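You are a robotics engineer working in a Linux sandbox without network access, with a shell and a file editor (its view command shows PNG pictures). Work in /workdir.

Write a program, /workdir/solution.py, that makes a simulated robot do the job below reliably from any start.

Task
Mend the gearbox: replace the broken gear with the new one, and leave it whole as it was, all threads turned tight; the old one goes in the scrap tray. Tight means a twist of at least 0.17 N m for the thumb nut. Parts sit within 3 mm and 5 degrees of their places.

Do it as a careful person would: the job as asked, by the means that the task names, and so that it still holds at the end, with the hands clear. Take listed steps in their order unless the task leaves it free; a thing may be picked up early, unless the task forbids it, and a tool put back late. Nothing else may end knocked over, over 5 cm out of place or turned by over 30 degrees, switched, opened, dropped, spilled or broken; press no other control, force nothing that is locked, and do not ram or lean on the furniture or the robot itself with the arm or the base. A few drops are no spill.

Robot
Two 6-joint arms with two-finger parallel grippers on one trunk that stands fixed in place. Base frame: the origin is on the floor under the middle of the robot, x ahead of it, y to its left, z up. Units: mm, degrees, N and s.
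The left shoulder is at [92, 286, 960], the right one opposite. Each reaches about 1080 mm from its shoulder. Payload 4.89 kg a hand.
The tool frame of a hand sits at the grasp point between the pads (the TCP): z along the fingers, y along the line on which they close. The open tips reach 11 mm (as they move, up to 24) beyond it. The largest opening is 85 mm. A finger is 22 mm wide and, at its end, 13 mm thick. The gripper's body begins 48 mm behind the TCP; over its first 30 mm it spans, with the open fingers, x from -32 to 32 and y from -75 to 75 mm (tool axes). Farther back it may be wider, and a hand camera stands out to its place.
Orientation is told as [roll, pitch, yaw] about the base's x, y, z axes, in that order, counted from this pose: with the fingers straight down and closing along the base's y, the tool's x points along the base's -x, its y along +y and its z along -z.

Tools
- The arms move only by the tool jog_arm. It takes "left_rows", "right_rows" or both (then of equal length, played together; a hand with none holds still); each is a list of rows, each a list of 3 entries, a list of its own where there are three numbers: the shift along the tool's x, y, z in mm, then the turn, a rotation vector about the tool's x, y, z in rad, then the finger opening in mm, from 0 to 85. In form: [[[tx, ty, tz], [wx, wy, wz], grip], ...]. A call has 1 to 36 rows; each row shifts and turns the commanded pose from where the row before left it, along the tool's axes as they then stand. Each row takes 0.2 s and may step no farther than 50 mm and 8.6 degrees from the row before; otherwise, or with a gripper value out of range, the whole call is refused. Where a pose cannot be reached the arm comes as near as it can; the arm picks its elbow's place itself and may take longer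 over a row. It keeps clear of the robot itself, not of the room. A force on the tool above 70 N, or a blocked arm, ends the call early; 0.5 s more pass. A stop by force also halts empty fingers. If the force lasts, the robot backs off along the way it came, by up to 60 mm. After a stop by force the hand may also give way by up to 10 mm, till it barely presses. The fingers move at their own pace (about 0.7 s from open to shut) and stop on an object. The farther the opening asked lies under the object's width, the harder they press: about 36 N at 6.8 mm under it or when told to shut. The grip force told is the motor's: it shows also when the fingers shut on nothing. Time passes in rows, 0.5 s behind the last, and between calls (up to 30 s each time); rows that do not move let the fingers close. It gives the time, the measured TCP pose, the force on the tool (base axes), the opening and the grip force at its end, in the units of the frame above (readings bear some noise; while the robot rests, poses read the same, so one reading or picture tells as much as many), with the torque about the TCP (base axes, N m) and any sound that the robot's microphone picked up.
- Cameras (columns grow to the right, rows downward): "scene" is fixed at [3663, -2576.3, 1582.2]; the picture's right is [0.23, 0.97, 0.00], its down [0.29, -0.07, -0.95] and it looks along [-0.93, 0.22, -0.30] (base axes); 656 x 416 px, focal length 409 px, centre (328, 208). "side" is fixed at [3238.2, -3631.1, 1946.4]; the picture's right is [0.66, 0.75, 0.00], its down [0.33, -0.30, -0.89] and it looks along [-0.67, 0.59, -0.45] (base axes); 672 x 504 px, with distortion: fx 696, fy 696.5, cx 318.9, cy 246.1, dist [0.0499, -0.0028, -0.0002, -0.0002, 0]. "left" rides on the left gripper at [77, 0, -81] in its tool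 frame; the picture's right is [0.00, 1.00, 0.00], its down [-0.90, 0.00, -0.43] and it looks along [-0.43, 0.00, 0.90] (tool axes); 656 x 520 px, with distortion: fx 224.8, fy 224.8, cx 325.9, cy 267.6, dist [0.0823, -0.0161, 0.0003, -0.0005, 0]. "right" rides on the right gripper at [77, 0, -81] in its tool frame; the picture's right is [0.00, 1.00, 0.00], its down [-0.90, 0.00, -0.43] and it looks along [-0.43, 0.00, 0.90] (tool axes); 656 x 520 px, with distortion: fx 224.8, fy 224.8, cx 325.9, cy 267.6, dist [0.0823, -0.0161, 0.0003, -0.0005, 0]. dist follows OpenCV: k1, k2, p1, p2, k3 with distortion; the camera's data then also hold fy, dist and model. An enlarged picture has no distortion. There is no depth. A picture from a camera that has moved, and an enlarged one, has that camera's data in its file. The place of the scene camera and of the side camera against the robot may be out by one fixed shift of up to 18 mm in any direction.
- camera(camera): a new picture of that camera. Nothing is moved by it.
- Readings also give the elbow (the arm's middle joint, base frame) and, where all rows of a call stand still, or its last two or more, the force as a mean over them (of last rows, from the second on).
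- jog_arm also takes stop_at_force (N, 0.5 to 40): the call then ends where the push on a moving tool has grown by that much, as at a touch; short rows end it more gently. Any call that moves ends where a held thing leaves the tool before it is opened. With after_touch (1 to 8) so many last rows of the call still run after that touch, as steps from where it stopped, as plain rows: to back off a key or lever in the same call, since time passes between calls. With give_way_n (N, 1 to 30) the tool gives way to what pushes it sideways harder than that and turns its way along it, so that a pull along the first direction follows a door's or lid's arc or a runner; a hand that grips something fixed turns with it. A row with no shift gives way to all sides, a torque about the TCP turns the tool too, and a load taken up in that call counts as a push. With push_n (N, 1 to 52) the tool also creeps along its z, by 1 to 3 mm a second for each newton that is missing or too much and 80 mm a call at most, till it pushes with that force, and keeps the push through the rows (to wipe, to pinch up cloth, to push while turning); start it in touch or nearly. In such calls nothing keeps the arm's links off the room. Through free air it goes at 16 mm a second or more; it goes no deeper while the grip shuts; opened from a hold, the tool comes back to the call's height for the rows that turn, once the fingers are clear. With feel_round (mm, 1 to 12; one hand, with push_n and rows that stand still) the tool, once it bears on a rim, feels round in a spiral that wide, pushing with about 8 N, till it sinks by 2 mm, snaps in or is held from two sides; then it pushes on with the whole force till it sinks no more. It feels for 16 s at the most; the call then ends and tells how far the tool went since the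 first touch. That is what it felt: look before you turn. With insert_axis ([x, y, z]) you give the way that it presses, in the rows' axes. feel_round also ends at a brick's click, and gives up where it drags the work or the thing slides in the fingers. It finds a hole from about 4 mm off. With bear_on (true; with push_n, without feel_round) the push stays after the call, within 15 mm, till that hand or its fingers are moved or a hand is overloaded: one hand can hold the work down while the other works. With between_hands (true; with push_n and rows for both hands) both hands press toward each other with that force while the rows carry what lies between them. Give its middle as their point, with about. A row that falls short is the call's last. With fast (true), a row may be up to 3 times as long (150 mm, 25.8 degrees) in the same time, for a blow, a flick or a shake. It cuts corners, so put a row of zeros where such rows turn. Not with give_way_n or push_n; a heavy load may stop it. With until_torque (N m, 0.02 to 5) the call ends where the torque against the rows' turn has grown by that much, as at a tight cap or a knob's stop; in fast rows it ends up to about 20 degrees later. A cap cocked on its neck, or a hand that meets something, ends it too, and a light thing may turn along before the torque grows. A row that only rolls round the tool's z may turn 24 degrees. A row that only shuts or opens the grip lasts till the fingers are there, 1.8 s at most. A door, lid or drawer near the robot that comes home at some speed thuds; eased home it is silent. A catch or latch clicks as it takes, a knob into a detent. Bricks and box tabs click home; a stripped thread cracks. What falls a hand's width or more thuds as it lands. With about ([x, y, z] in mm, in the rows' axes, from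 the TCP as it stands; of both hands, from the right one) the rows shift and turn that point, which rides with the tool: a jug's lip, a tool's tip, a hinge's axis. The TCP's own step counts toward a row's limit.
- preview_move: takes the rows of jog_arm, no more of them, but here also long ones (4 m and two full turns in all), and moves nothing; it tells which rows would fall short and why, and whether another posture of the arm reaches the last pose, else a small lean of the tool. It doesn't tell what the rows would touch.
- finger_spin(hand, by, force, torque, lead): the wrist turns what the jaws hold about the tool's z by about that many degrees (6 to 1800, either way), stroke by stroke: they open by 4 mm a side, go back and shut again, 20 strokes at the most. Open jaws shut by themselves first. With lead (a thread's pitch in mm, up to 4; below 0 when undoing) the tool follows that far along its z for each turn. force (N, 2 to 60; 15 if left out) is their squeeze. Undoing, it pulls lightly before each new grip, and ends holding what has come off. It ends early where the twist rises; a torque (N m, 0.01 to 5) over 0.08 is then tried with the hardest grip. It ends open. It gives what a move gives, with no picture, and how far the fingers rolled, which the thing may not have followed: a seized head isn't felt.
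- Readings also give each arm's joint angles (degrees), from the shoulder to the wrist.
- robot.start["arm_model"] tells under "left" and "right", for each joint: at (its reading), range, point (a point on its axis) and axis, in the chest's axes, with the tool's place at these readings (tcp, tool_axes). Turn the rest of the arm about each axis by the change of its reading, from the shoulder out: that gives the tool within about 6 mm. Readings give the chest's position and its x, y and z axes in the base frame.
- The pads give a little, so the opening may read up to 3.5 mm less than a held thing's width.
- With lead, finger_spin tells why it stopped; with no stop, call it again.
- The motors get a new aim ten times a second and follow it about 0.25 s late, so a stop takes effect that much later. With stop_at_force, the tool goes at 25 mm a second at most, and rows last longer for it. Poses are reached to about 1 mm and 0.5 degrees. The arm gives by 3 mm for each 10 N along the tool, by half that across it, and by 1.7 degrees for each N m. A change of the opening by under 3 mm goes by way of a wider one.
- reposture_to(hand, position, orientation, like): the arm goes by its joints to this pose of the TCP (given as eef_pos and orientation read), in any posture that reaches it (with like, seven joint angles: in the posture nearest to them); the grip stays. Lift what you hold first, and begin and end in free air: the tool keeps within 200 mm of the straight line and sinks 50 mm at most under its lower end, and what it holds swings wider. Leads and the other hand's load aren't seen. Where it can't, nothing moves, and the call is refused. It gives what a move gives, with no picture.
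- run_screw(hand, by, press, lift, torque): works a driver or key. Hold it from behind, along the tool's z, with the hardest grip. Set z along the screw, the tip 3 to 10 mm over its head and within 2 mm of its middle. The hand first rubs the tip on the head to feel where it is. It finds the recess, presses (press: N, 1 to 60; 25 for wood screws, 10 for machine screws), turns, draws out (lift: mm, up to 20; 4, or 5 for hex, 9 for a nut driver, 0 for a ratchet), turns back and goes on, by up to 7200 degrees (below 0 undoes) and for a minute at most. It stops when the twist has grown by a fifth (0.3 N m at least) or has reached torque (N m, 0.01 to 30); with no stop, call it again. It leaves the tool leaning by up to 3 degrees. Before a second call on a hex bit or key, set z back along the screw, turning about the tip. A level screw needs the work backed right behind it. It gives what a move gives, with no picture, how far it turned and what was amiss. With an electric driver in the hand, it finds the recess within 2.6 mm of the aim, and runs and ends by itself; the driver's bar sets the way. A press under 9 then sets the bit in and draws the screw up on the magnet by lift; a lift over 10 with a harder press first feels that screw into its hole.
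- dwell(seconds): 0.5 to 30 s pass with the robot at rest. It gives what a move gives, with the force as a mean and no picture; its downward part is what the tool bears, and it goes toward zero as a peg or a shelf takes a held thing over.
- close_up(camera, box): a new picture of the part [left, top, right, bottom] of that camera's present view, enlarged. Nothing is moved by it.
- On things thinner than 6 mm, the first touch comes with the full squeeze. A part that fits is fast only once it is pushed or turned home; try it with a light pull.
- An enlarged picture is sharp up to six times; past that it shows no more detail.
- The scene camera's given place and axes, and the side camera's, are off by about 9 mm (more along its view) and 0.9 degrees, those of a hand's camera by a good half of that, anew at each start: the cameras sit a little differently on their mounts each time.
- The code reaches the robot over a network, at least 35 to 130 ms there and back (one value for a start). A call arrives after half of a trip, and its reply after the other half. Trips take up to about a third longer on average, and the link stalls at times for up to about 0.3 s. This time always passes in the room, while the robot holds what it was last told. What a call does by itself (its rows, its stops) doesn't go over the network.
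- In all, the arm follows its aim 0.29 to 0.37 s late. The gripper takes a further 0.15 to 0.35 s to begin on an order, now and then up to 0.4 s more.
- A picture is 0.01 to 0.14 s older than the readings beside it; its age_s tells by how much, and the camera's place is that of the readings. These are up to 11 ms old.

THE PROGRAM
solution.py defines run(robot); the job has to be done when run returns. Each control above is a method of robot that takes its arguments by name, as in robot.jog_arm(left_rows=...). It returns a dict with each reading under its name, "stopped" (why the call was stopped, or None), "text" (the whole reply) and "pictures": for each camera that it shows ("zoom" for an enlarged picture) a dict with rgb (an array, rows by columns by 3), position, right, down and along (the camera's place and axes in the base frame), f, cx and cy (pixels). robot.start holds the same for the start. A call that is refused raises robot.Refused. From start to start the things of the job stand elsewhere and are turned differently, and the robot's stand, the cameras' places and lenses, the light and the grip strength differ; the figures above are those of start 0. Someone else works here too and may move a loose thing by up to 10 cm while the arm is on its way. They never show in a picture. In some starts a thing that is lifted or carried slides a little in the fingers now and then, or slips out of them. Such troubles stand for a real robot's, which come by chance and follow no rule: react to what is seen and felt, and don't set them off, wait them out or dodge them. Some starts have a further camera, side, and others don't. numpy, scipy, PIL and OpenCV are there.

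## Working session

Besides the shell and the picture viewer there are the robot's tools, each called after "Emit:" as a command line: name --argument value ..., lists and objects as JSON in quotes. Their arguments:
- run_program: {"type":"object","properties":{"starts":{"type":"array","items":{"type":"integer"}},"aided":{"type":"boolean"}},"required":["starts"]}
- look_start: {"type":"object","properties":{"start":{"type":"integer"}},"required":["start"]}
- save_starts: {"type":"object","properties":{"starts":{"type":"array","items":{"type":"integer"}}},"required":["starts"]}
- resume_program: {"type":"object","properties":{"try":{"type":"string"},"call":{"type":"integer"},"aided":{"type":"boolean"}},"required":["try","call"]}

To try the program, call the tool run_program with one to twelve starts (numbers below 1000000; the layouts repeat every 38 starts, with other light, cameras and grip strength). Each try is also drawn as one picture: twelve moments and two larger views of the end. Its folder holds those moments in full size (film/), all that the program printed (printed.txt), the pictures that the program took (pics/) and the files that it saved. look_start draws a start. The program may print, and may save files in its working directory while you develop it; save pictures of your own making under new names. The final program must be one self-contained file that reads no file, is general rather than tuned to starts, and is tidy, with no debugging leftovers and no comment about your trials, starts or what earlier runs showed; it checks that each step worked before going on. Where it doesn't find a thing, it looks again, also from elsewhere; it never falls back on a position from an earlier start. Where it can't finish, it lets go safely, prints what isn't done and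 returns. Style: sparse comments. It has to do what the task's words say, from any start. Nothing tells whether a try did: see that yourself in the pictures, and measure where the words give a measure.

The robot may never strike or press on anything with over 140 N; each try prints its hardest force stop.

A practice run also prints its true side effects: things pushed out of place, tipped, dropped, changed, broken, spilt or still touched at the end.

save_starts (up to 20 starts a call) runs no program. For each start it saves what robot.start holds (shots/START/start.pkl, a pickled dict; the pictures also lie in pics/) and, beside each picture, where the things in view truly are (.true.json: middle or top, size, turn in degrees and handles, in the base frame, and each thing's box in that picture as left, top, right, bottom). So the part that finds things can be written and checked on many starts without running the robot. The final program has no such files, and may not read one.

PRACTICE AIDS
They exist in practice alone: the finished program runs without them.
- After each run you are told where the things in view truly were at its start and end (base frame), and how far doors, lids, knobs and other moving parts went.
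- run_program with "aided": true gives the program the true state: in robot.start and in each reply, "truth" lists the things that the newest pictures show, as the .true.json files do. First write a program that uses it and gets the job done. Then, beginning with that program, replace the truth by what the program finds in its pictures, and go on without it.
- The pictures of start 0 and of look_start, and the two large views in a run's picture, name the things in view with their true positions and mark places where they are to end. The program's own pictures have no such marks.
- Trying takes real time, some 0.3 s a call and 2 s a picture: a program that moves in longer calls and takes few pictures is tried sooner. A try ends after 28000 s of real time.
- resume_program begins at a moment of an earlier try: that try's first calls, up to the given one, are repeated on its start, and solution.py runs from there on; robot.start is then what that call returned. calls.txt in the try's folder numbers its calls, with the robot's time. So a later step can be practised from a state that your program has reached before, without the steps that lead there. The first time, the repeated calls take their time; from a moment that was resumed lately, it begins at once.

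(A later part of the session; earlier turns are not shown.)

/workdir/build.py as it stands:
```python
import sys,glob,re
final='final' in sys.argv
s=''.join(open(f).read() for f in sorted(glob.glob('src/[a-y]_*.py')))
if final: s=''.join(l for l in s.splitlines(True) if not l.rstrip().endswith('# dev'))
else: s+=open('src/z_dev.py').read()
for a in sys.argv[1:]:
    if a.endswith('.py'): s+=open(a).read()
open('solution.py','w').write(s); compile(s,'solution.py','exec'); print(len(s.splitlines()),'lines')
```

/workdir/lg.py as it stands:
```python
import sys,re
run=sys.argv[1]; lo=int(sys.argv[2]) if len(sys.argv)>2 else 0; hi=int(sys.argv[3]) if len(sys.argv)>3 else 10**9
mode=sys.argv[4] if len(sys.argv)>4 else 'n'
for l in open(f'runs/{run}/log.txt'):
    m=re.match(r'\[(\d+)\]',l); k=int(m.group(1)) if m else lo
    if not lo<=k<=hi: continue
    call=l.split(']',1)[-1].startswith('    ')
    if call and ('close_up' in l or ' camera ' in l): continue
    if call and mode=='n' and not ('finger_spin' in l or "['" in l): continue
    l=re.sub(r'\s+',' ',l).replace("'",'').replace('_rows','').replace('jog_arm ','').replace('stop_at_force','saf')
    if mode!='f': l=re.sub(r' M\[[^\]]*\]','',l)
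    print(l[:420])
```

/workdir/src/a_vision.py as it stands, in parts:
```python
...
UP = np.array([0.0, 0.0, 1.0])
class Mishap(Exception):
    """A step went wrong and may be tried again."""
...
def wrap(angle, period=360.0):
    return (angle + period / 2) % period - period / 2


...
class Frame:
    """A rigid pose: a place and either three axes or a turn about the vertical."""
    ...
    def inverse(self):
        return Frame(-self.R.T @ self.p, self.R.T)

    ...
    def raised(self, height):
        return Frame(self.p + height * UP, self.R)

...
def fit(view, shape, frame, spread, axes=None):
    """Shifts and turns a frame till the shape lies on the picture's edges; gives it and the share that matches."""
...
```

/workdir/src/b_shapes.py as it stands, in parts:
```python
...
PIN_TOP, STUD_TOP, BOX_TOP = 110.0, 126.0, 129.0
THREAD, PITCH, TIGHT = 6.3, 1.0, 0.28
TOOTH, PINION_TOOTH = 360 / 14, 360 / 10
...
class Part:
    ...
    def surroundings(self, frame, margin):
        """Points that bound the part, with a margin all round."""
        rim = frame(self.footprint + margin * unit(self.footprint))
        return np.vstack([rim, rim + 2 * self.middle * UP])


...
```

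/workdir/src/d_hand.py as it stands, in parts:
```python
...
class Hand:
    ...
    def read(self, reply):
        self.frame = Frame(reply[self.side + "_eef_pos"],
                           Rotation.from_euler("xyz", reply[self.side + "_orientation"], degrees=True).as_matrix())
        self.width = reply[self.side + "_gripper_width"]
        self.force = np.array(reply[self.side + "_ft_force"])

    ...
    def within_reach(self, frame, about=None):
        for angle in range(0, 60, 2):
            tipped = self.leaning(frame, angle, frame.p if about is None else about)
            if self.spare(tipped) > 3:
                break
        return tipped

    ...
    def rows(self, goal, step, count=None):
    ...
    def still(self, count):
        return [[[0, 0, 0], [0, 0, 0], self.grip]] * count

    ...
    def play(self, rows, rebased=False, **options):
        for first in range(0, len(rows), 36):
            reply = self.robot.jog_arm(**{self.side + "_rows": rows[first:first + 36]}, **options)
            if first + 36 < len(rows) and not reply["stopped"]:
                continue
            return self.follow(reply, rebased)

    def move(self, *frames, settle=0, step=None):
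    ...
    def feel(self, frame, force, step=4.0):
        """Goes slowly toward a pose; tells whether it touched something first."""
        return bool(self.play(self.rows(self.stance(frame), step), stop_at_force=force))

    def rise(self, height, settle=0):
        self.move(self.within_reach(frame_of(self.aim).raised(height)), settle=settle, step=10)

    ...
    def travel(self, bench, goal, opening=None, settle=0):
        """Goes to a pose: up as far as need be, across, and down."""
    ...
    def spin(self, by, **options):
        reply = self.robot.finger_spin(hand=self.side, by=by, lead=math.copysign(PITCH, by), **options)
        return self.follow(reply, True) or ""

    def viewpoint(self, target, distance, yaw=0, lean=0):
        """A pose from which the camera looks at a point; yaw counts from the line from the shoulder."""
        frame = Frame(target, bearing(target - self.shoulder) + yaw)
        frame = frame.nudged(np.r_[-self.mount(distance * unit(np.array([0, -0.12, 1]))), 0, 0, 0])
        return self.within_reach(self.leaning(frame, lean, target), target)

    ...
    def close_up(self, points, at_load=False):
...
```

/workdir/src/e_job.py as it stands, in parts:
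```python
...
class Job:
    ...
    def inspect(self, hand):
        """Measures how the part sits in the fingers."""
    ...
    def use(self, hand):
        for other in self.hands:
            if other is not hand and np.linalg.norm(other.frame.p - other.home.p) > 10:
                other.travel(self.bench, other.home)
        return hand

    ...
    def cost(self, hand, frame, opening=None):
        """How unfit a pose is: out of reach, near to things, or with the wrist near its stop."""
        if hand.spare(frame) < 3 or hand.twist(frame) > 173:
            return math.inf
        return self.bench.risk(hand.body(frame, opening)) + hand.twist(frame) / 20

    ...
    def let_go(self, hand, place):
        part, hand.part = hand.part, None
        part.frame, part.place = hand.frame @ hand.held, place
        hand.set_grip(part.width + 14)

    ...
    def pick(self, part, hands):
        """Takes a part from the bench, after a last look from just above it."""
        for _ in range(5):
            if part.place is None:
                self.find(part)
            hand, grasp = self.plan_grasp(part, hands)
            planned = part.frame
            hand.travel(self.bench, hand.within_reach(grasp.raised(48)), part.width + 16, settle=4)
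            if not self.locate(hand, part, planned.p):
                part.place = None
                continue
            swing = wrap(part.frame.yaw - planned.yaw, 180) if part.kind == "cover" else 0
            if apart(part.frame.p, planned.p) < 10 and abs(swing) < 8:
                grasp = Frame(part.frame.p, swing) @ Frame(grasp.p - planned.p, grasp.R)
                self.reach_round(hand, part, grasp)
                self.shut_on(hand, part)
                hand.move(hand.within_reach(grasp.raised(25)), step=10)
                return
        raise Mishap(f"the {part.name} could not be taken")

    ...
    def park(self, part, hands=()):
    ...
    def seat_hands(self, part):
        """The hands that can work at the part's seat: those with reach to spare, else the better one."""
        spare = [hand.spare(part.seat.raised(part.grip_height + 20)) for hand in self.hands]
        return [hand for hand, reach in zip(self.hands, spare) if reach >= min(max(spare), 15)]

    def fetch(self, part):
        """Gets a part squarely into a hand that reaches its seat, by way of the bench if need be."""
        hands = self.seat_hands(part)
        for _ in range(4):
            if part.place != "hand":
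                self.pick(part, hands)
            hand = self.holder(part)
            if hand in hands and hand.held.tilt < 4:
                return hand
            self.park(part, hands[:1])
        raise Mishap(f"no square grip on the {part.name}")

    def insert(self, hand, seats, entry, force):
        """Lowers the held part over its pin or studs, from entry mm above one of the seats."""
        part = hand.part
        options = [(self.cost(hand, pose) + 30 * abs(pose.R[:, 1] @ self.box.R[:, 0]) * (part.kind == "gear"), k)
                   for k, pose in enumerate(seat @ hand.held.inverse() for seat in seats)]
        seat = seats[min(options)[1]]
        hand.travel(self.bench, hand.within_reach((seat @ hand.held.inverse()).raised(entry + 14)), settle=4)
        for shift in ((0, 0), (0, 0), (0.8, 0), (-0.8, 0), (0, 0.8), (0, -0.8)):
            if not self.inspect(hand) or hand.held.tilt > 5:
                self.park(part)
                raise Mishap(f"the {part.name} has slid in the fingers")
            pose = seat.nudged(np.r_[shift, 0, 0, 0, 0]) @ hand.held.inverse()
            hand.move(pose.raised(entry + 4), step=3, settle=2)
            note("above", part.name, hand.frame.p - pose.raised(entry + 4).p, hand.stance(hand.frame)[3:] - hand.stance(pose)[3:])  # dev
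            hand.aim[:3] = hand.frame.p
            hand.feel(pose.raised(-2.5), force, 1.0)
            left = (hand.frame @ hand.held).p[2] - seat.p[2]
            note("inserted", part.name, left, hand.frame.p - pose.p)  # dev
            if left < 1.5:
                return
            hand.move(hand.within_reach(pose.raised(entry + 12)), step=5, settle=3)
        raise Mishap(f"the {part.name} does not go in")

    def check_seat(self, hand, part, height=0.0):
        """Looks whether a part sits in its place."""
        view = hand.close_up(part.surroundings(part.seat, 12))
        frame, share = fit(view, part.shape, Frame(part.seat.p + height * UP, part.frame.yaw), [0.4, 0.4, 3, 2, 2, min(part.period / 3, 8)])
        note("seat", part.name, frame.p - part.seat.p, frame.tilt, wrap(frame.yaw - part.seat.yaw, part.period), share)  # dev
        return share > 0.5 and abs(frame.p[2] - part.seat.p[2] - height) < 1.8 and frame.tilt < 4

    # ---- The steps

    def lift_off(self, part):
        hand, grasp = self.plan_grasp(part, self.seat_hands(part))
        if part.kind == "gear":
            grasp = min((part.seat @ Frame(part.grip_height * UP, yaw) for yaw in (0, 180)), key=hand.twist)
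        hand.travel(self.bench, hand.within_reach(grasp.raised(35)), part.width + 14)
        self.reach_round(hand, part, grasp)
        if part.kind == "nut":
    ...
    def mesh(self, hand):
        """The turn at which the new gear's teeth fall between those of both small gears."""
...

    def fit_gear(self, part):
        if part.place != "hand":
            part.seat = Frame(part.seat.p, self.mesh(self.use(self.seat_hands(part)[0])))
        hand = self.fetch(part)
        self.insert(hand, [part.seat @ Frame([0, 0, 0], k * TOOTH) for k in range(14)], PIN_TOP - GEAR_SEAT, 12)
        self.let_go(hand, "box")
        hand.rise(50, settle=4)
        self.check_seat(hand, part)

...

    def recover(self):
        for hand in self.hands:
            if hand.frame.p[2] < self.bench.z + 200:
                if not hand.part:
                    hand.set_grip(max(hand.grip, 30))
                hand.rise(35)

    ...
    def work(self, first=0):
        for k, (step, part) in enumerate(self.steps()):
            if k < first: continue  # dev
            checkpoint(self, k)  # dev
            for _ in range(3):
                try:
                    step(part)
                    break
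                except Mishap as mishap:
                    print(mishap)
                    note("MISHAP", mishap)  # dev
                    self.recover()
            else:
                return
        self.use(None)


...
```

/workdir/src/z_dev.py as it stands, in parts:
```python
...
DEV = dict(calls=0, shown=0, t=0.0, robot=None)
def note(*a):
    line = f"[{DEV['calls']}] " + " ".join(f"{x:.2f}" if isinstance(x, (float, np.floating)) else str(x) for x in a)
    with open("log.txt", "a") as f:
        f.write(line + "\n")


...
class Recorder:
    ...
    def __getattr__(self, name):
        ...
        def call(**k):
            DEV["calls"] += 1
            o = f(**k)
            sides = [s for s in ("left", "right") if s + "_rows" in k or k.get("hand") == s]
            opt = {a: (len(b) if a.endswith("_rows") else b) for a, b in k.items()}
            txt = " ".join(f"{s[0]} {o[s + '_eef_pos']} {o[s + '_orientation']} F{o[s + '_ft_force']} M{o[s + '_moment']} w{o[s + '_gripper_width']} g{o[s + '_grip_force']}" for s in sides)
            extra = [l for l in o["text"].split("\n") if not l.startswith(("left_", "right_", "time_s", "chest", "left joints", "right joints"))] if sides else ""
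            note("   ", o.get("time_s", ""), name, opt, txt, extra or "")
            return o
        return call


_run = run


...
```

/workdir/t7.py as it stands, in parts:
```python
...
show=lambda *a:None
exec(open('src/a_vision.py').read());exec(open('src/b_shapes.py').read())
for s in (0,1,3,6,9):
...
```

```bash
cd /workdir; python lg.py 014_start7 33 999 n | grep -E "seat|spin" | cut -c1-330
```

```text
[36] seat thumb nut [-0.57 0.48 1.15] 0.64 -0.10 0.98 
[39] 81.10 finger_spin {hand: right, by: -100, lead: -1.0, force: 20} r [790.0, -68.1, 880.2] [0.1, 0.1, 100.0] F[-0.1, -0.6, -1.0] w36.2 g0.1 [fingers rolled: -100.0, strokes: 2] 
[41] seat thumb nut [-0.43 0.34 1.48] 0.34 9.21 0.77 
[44] 105.40 finger_spin {hand: right, by: 360, lead: 1.0, force: 15, torque: 0.1} r [789.8, -68.1, 882.0] [-0.2, -0.2, -47.5] F[0.2, 0.0, 0.1] w36.5 g0.1 [fingers rolled: 97.0, strokes: 3, stopped: the twist at the wrist rose to the torque asked for] 
[46] seat thumb nut [-0.55 0.38 1.05] 0.52 -6.93 0.96 
[49] 124.80 finger_spin {hand: right, by: 360, lead: 1.0, force: 15, torque: 0.17} r [789.9, -68.1, 881.5] [0.1, -0.1, -10.4] F[0.4, -0.1, -0.8] w36.8 g0.1 [fingers rolled: 8.0, strokes: 2, stopped: the twist at the wrist rose to the torque asked for] 
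[51] seat thumb nut [-0.74 0.41 0.94] 0.54 5.67 0.99 
[54] 143.30 finger_spin {hand: right, by: 360, lead: 1.0, force: 15, torque: 0.22} r [789.3, -68.2, 881.0] [-0.2, -0.1, -1.7] F[0.3, 1.4, 0.5] w35.8 g0.0 [fingers rolled: 0.0, strokes: 2, stopped: the twist at the wrist rose to the torque asked for] 
[56] seat thumb nut [-0.43 0.33 0.6 ] 2.71 9.60 0.59 
[59] 161.70 finger_spin {hand: right, by: 360, lead: 1.0, force: 15, torque: 0.28} r [789.4, -68.1, 881.4] [0.1, 0.2, -9.4] F[0.1, 0.8, -0.2] w35.8 g0.0 [fingers rolled: 0.0, strokes: 2, stopped: the twist at the wrist rose to the torque asked for] 
[61] seat thumb nut [-0.55 0.46 0.93] 0.49 7.23 0.98 
[64] 180.20 finger_spin {hand: right, by: 360, lead: 1.0, force: 15, torque: 0.28} r [789.9, -68.4, 880.7] [0.1, -0.1, -4.8] F[0.1, -0.6, 0.1] w37.0 g0.1 [fingers rolled: 0.0, strokes: 2, stopped: the twist at the wrist rose to the torque asked for] 
[66] seat thumb nut [-0.61 0.59 0.92] 0.29 10.83 0.98 
[69] 198.80 finger_spin {hand: right, by: 360, lead: 1.0, force: 15, torque: 0.35} r [789.9, -68.3, 881.2] [0.0, -0.1, -13.0] F[0.6, 0.1, -0.3] w37.3 g0.0 [fingers rolled: 0.0, strokes: 2, stopped: the twist at the wrist rose to the torque asked for] 
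[71] seat thumb nut [-0.67 0.51 1.04] 0.53 3.23 1.00 
[74] 278.20 finger_spin {hand: right, by: 360, lead: 1.0, force: 15, torque: 0.45} r [790.0, -68.3, 881.3] [-0.1, -0.3, -26.0] F[0.6, 0.2, 0.8] w36.9 g0.0 [fingers rolled: 360.0, strokes: 9] 
[76] seat thumb nut [-0.71 0.54 1.06] 0.53 -8.42 0.96 
[79] 340.20 finger_spin {hand: right, by: 360, lead: 1.0, force: 15, torque: 0.7} r [790.2, -68.3, 880.5] [0.1, 0.3, 0.4] F[0.3, -0.5, 1.0] w37.3 g0.0 [fingers rolled: 360.0, strokes: 7] 
[81] seat thumb nut [-0.64 0.67 1.23] 0.54 -12.28 0.96 
[84] 381.50 finger_spin {hand: right, by: 360, lead: 1.0, force: 15, torque: 1.5} r [789.7, -68.3, 880.8] [-0.1, -0.1, 3.8] F[-0.4, 0.1, -0.3] w37.3 g0.0 [fingers rolled: 162.0, strokes: 5, stopped: it turns too hard, or the strokes slip, at about 0.54 N m] 
[86] seat thumb nut [-0.67 0.51 1.29] 0.69 -14.08 0.79 
[89] seat thumb nut [-0.8 -0.37 0.8 ] 0.51 0.15 0.99 
[92] 403.40 finger_spin {hand: left, by: -100, lead: -1.0, force: 20} l [789.8, 68.9, 881.5] [0.0, 0.0, 100.0] F[0.4, -0.2, -0.5] w37.1 g0.2 [fingers rolled: -100.0, strokes: 2] 
[94] seat thumb nut [-0.54 -0.34 0.98] 0.76 10.33 0.97 
[97] 428.60 finger_spin {hand: left, by: 360, lead: 1.0, force: 15, torque: 0.28} l [790.0, 67.9, 881.0] [-0.1, 0.0, -67.1] F[-0.4, 0.4, -0.6] w36.3 g0.1 [fingers rolled: 122.0, strokes: 3, stopped: the twist at the wrist rose to the torque asked for] 
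[99] seat thumb nut [-0.62 -0.28 0.61] 0.74 11.81 0.94 
[102] 449.00 finger_spin {hand: left, by: 360, lead: 1.0, force: 15, torque: 0.35} l [789.5, 67.8, 881.5] [0.1, 0.0, -13.2] F[-1.1, 0.3, 0.6] w36.0 g0.0 [fingers rolled: 0.0, strokes: 2, stopped: the twist at the wrist rose to the torque asked for] 
[104] seat thumb nut [-0.74 -0.24 0.66] 0.71 2.97 0.99 
[107] 468.60 finger_spin {hand: left, by: 360, lead: 1.0, force: 15, torque: 0.35} l [789.9, 67.6, 881.6] [0.1, -0.2, -22.1] F[1.0, -0.2, -0.7] w36.0 g0.1 [fingers rolled: 21.0, strokes: 2, stopped: the twist at the wrist rose to the torque asked for] 
[109] seat thumb nut [-0.65 -0.3 0.55] 0.52 -2.06 0.98 
[112] 512.30 finger_spin {hand: left, by: 360, lead: 1.0, force: 15, torque: 0.45} l [789.6, 68.0, 880.9] [0.0, -0.1, -28.4] F[0.4, 0.1, -0.6] w36.2 g0.1 [fingers rolled: 197.0, strokes: 5, stopped: the twist at the wrist rose to the torque asked for] 
[114] seat thumb nut [-0.44 -0.35 0.62] 0.62 -6.47 0.97 
```

```bash
cd /workdir; python lg.py 011_start6 69 84 a | cut -c1-300; python lg.py 013_start7 80 92 a | cut -c1-300; nproc; free -g
```

```text
[69] 511.90 {right: 4} r [777.4, -314.6, 801.6] [0.0, -0.1, 29.1] F[0.1, 0.0, 0.1] w38.3 g0.0 
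[69] === STEP 2 
[69] grasp cover right [ 839.56 -150.51 879.39 -0.03 0. 0. ] 166.04 85.12 
[70] 514.30 {right: 8} r [839.4, -149.9, 913.9] [-0.1, 0.3, -0.3] F[-0.4, 0.5, -1.0] w30.4 g0.1 
[71] 515.50 {right: 2} r [839.3, -149.9, 893.0] [0.1, 0.2, -0.2] F[0.9, 1.0, 0.8] w30.4 g0.1 
[72] 517.40 {right: 5, saf: 8} r [840.5, -150.2, 878.7] [0.1, 0.2, -0.2] F[0.4, 1.1, 0.3] w30.4 g0.1 
[73] 519.10 {right: 2} r [840.4, -150.2, 879.8] [0.0, 0.2, -0.2] F[0.5, 0.0, 1.9] w15.9 g41.2 
[74] 521.00 {right: 5, saf: 20} r [840.1, -150.1, 897.1] [0.1, 0.2, -0.2] F[-0.8, -0.4, -0.2] w15.9 g41.1 
[75] 522.10 {right: 2} r [840.0, -150.1, 908.5] [0.1, 0.2, -0.2] F[-0.2, -0.4, -0.8] w15.9 g42.0 
[75] parking cover [ 715.84 -450. 768.8 -0.2 0.2 -0. ] 652.91 
[76] 527.40 {right: 21} r [716.6, -450.1, 844.3] [-0.2, 0.3, -0.1] F[-0.6, -0.4, -1.0] w15.9 g41.8 
[77] inspect cover [ -0.68 -0.44 -29.3 ] [ 0.11 0.61 -0.04] was [ -0.74 0. -29.42] 1.00 
[78] spot is taken 
[78] parking cover [730.47 105.5 768.7 -0.15 -0. 0. ] 705.07 
[79] 531.60 {right: 23} r [723.4, -143.0, 843.1] [-0.3, 0.4, -0.1] F[-0.4, -0.4, -0.2] w0.0 g30.6 [stopped in row 13 (right hand): the held thing left the tool; the commanded pose is now the measured one] 
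[79] MISHAP the cover slipped out of the fingers 
[80] 533.30 {right: 2} r [723.4, -143.9, 843.3] [-0.3, 0.4, -0.3] F[0.6, -0.5, 0.1] w29.8 g0.0 
[81] 534.90 {right: 4} r [723.0, -143.7, 878.2] [-0.3, 0.3, -0.3] F[-0.3, 0.1, 0.0] w29.8 g0.1 
[82] 537.40 {right: 9} r [666.3, -166.3, 1065.6] [-0.3, -0.1, 22.6] F[0.1, 1.0, 0.1] w85.2 g0.1 
[84] locate cover [ 719.64 -230.57 739.39] -88.90 blob [ 1.52 -0.63 0. ] was [ 2.87 86.98 74.42] 0.98 
[84] === STEP 3 
[84] grasp broken gear right [ 839.56 -150.51 865.19 89.97 0. 0. ] 177.78 88.12 
[80] 360.10 {right: 6} r [787.1, -67.3, 896.7] [0.4, 2.2, 122.5] F[-0.5, 0.0, -0.3] w24.0 g44.2 
[81] 362.30 {right: 12, saf: 3} r [788.4, -67.6, 892.5] [0.4, 2.2, 122.5] F[0.7, -0.1, 1.3] w24.0 g45.1 ["stopped in row 8 (right hand): the force on the tool changed by as much as was asked; the commanded pose now lies on the rows line, as far along as the tool got"] 
[81] touch [-0.79 0.15 4.5 ] 
[82] 365.10 {right: 10, push_n: 8, give_way_n: 1} r [789.4, -67.5, 888.5] [0.4, 2.3, 122.5] F[-1.4, -1.3, 9.1] w24.0 g44.4 
[82] RESULT give -1.30 0 [0.21 0.25 0.5 ] [-1.4 -1.3 9.1] 
[83] 367.20 {right: 7} r [789.1, -67.8, 902.0] [0.4, 2.2, 122.5] F[-0.2, -0.3, 0.0] w24.0 g45.1 
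[84] 368.70 {right: 4} r [789.7, -67.1, 897.2] [0.4, 2.2, 122.5] F[-0.9, 0.0, -0.2] w24.0 g44.7 
[85] 371.00 {right: 12, saf: 3} r [789.1, -66.8, 891.9] [0.4, 2.2, 122.5] F[0.3, -0.1, 0.4] w24.0 g45.0 ["stopped in row 9 (right hand): the force on the tool changed by as much as was asked; the commanded pose now lies on the rows line, as far along as the tool got"] 
[85] touch [-0.09 0.95 3.9 ] 
[86] 373.70 {right: 10, push_n: 8, give_way_n: 1} r [789.6, -67.6, 888.5] [0.4, 2.4, 122.5] F[-0.4, -0.8, 7.9] w24.0 g45.0 
[86] RESULT give 0 1.50 [0.41 0.15 0.5 ] [-0.4 -0.8 7.9] 
[87] 375.90 {right: 7} r [788.7, -67.8, 902.9] [0.4, 2.2, 122.5] F[0.2, -0.8, 0.0] w24.0 g45.3 
[88] 381.10 {right: 22} r [791.7, -68.7, 906.9] [0.2, 2.6, 18.0] F[0.3, 0.2, 0.1] w24.0 g44.4 
[89] inspect thumb nut [ -0.38 -0.02 -27.82] [ 0.07 -0.8 0.9 ] was [ -0.14 -0.12 -27.58] 0.89 
[90] 383.70 {right: 6} r [792.6, -69.1, 897.9] [0.3, 3.2, 17.0] F[-0.7, 0.7, -0.4] w24.0 g44.7 
[90] above thumb nut [ 1.03 -0.76 0.99] [-0.14 0.44 0.06] 
[91] 387.00 {right: 13, saf: 12} r [791.3, -68.0, 888.6] [0.1, 3.4, 17.0] F[-0.7, -4.1, 5.6] w24.0 g44.8 
[91] inserted thumb nut 0.41 [-0.27 0.34 0.39] 
[92] 452.90 finger_spin {hand: right, by: 1800, lead: 1.0, force: 15, torque: 0.28} r [790.0, -67.8, 886.0] [-2.0, -2.0, -133.3] F[-1.0, 0.0, -1.0] w36.1 g0.0 [fingers rolled: 1050.0, strokes: 7] 
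2
               total        used        free      shared  buff/cache   available
Mem:               3           0           3           0           0           3
Swap:              0           0           0
```

```bash
cd /workdir; python - <<'EOF'
import re
p='src/e_job.py'; s=open(p).read()
a=s.index("    def insert(self"); b=s.index("    # ---- The steps")
s=s[:a]+'''    def insert(self, hand, seats, entry):
        """Lowers the held part over its pin or studs, from entry mm above one of the seats."""
        part = hand.part
        options = [(self.cost(hand, pose) + 30 * abs(pose.R[:, 1] @ self.box.R[:, 0]) * (part.kind == "gear"), k)
                   for k, pose in enumerate(seat @ hand.held.inverse() for seat in seats)]
        seat = seats[min(options)[1]]
        hand.travel(self.bench, hand.within_reach((seat @ hand.held.inverse()).raised(entry + 14)), settle=4)
        for _ in range(3):
            if not self.inspect(hand) or hand.held.tilt > 5:
                break
            pose = seat @ hand.held.inverse()
            hand.move(pose.raised(entry + 4), step=3, settle=2)
            hand.aim[:3] = hand.frame.p
            hand.feel(pose.raised(-2.5), 8, 1.0)
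            for coax in (hand.press, *[hand.wiggle] * (part.kind == "gear"), hand.feel_round, None):
                note("inserted", part.name, part.frame.p[2] - seat.p[2], hand.frame.p - pose.p, hand.force)  # dev
                if part.frame.p[2] < seat.p[2] + 1.5:
                    return
                if coax:
                    coax()
            hand.move(hand.within_reach(pose.raised(entry + 14)), step=5, settle=3)
        self.park(part)
        raise Mishap(f"the {part.name} does not go in as it is held")

    def in_seat(self, hand, part):
        """Draws the open hand back and looks whether a part sits in its place."""
        hand.rise(50, settle=4)
        for yaw in (None, 60, -60):
            if yaw:
                hand.travel(self.bench, hand.viewpoint(part.seat.p, 170, yaw), settle=4)
            view = hand.close_up(part.surroundings(part.seat, 12))
            frame, share = fit(view, part.shape, Frame(part.seat.p, part.frame.yaw), [0.4, 0.4, 3, 2, 2, min(part.period / 3, 10)])
            note("seat", part.name, frame.p - part.seat.p, frame.tilt, wrap(frame.yaw - part.seat.yaw, part.period), share)  # dev
            if share > 0.5 and abs(frame.p[2] - part.seat.p[2]) < 2.5 and frame.tilt < 4:
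                return True
        return False

'''+s[b:]
a=s.index("    def fit_gear(self"); b=s.index("    def recover(self")
s=s[:a]+'''    def put_in(self, part, seats, top):
        hand = self.fetch(part)
        self.insert(hand, seats, self.box.p[2] + top - seats[0].p[2])
        self.let_go(hand, "box")
        if not self.in_seat(hand, part):
            raise Mishap(f"the {part.name} does not sit right")

    def fit_gear(self, part):
        if part.place not in ("hand", "box"):
            part.seat = Frame(part.seat.p, self.mesh(self.use(self.seat_hands(part)[0])))
        self.put_in(part, [part.seat @ Frame([0, 0, 0], k * TOOTH) for k in range(14)], PIN_TOP)

    def fit_cover(self, part):
        self.put_in(part, [part.seat], STUD_TOP)

    def screw_on(self, part):
        hand = self.fetch(part)
        self.insert(hand, [Frame(part.seat.p + THREAD * UP, yaw) for yaw in range(0, 360, 30)], STUD_TOP)
        self.let_go(hand, "box")
        hand.move(Frame(part.seat.p + (THREAD + part.grip_height) * UP, hand.frame.yaw), settle=2)
        for torque in (TIGHT,) * 4 + (0.8 * TIGHT,) * 2:
            stopped = hand.spin(1800, force=15, torque=torque)
            if "rose to the torque" in stopped:
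                break
        if not self.in_seat(hand, part) or "rose to the torque" not in stopped:
            raise Mishap("the thumb nut is not tight on the cover")

'''+s[b:]
s=s.replace('''        for _ in range(4):
            if part.place != "hand":
                self.pick(part, hands)
''','''        for _ in range(4):
            if part.place == "box":
                self.lift_off(part)
            elif part.place != "hand":
                self.pick(part, hands)
''')
s=s.replace("            for _ in range(3):\n                try:","            for _ in range(5):\n                try:")
open(p,'w').write(s)
p='src/d_hand.py'; s=open(p).read()
s=s.replace('''    def rise(self, height''','''    def press(self):
        self.play(self.still(10), True, push_n=8, give_way_n=1)

    def wiggle(self):
        middle = self.aim.copy()
        self.play(sum((self.rows(middle + (0, 0, 0, yaw, 0, 0), 1, 8) for yaw in (7, -7, 14, -14, 0)), [])[:36], True, push_n=4)

    def feel_round(self):
        self.play(self.still(6), True, push_n=8, feel_round=3)

    def rise(self, height''')
s=s.replace('''self.rows(middle + (0, 0, 0, yaw, 0, 0), 1, 8) for yaw in (7, -7, 14, -14, 0)), [])[:36]''','''self.rows(middle + (0, 0, 0, yaw, 0, 0), 1, 7) for yaw in (7, -7, 14, -14, 0)), [])''')
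open(p,'w').write(s)
p='src/b_shapes.py'; s=open(p).read()
s=s.replace("6.3, 1.0, 0.28","6.3, 1.0, 0.34")
open(p,'w').write(s)
p='src/z_dev.py'; s=open(p).read()
s=s.replace('''            note("   ", o.get("time_s", ""), name, opt, txt, extra or "")
''','''            note("   ", o.get("time_s", ""), name, opt, txt, extra or "")
            if name in ("camera", "close_up") and o.get("truth") and DEV["calls"] > 30:
                T = o["truth"]; T = T.get("things", T) if isinstance(T, dict) else T
                with open("truth.txt", "a") as f:
                    f.write(f"[{DEV['calls']}] " + "; ".join(f"{t['name']} {t.get('centre')} {t.get('yaw')} {t.get('tilt')}" for t in T if t["name"] in ("thumb nut", "gear cover", "new gear", "broken gear", "scrap tray")) + "\\n")
''')
open(p,'w').write(s)
EOF
python build.py
```

```text
1272 lines
```

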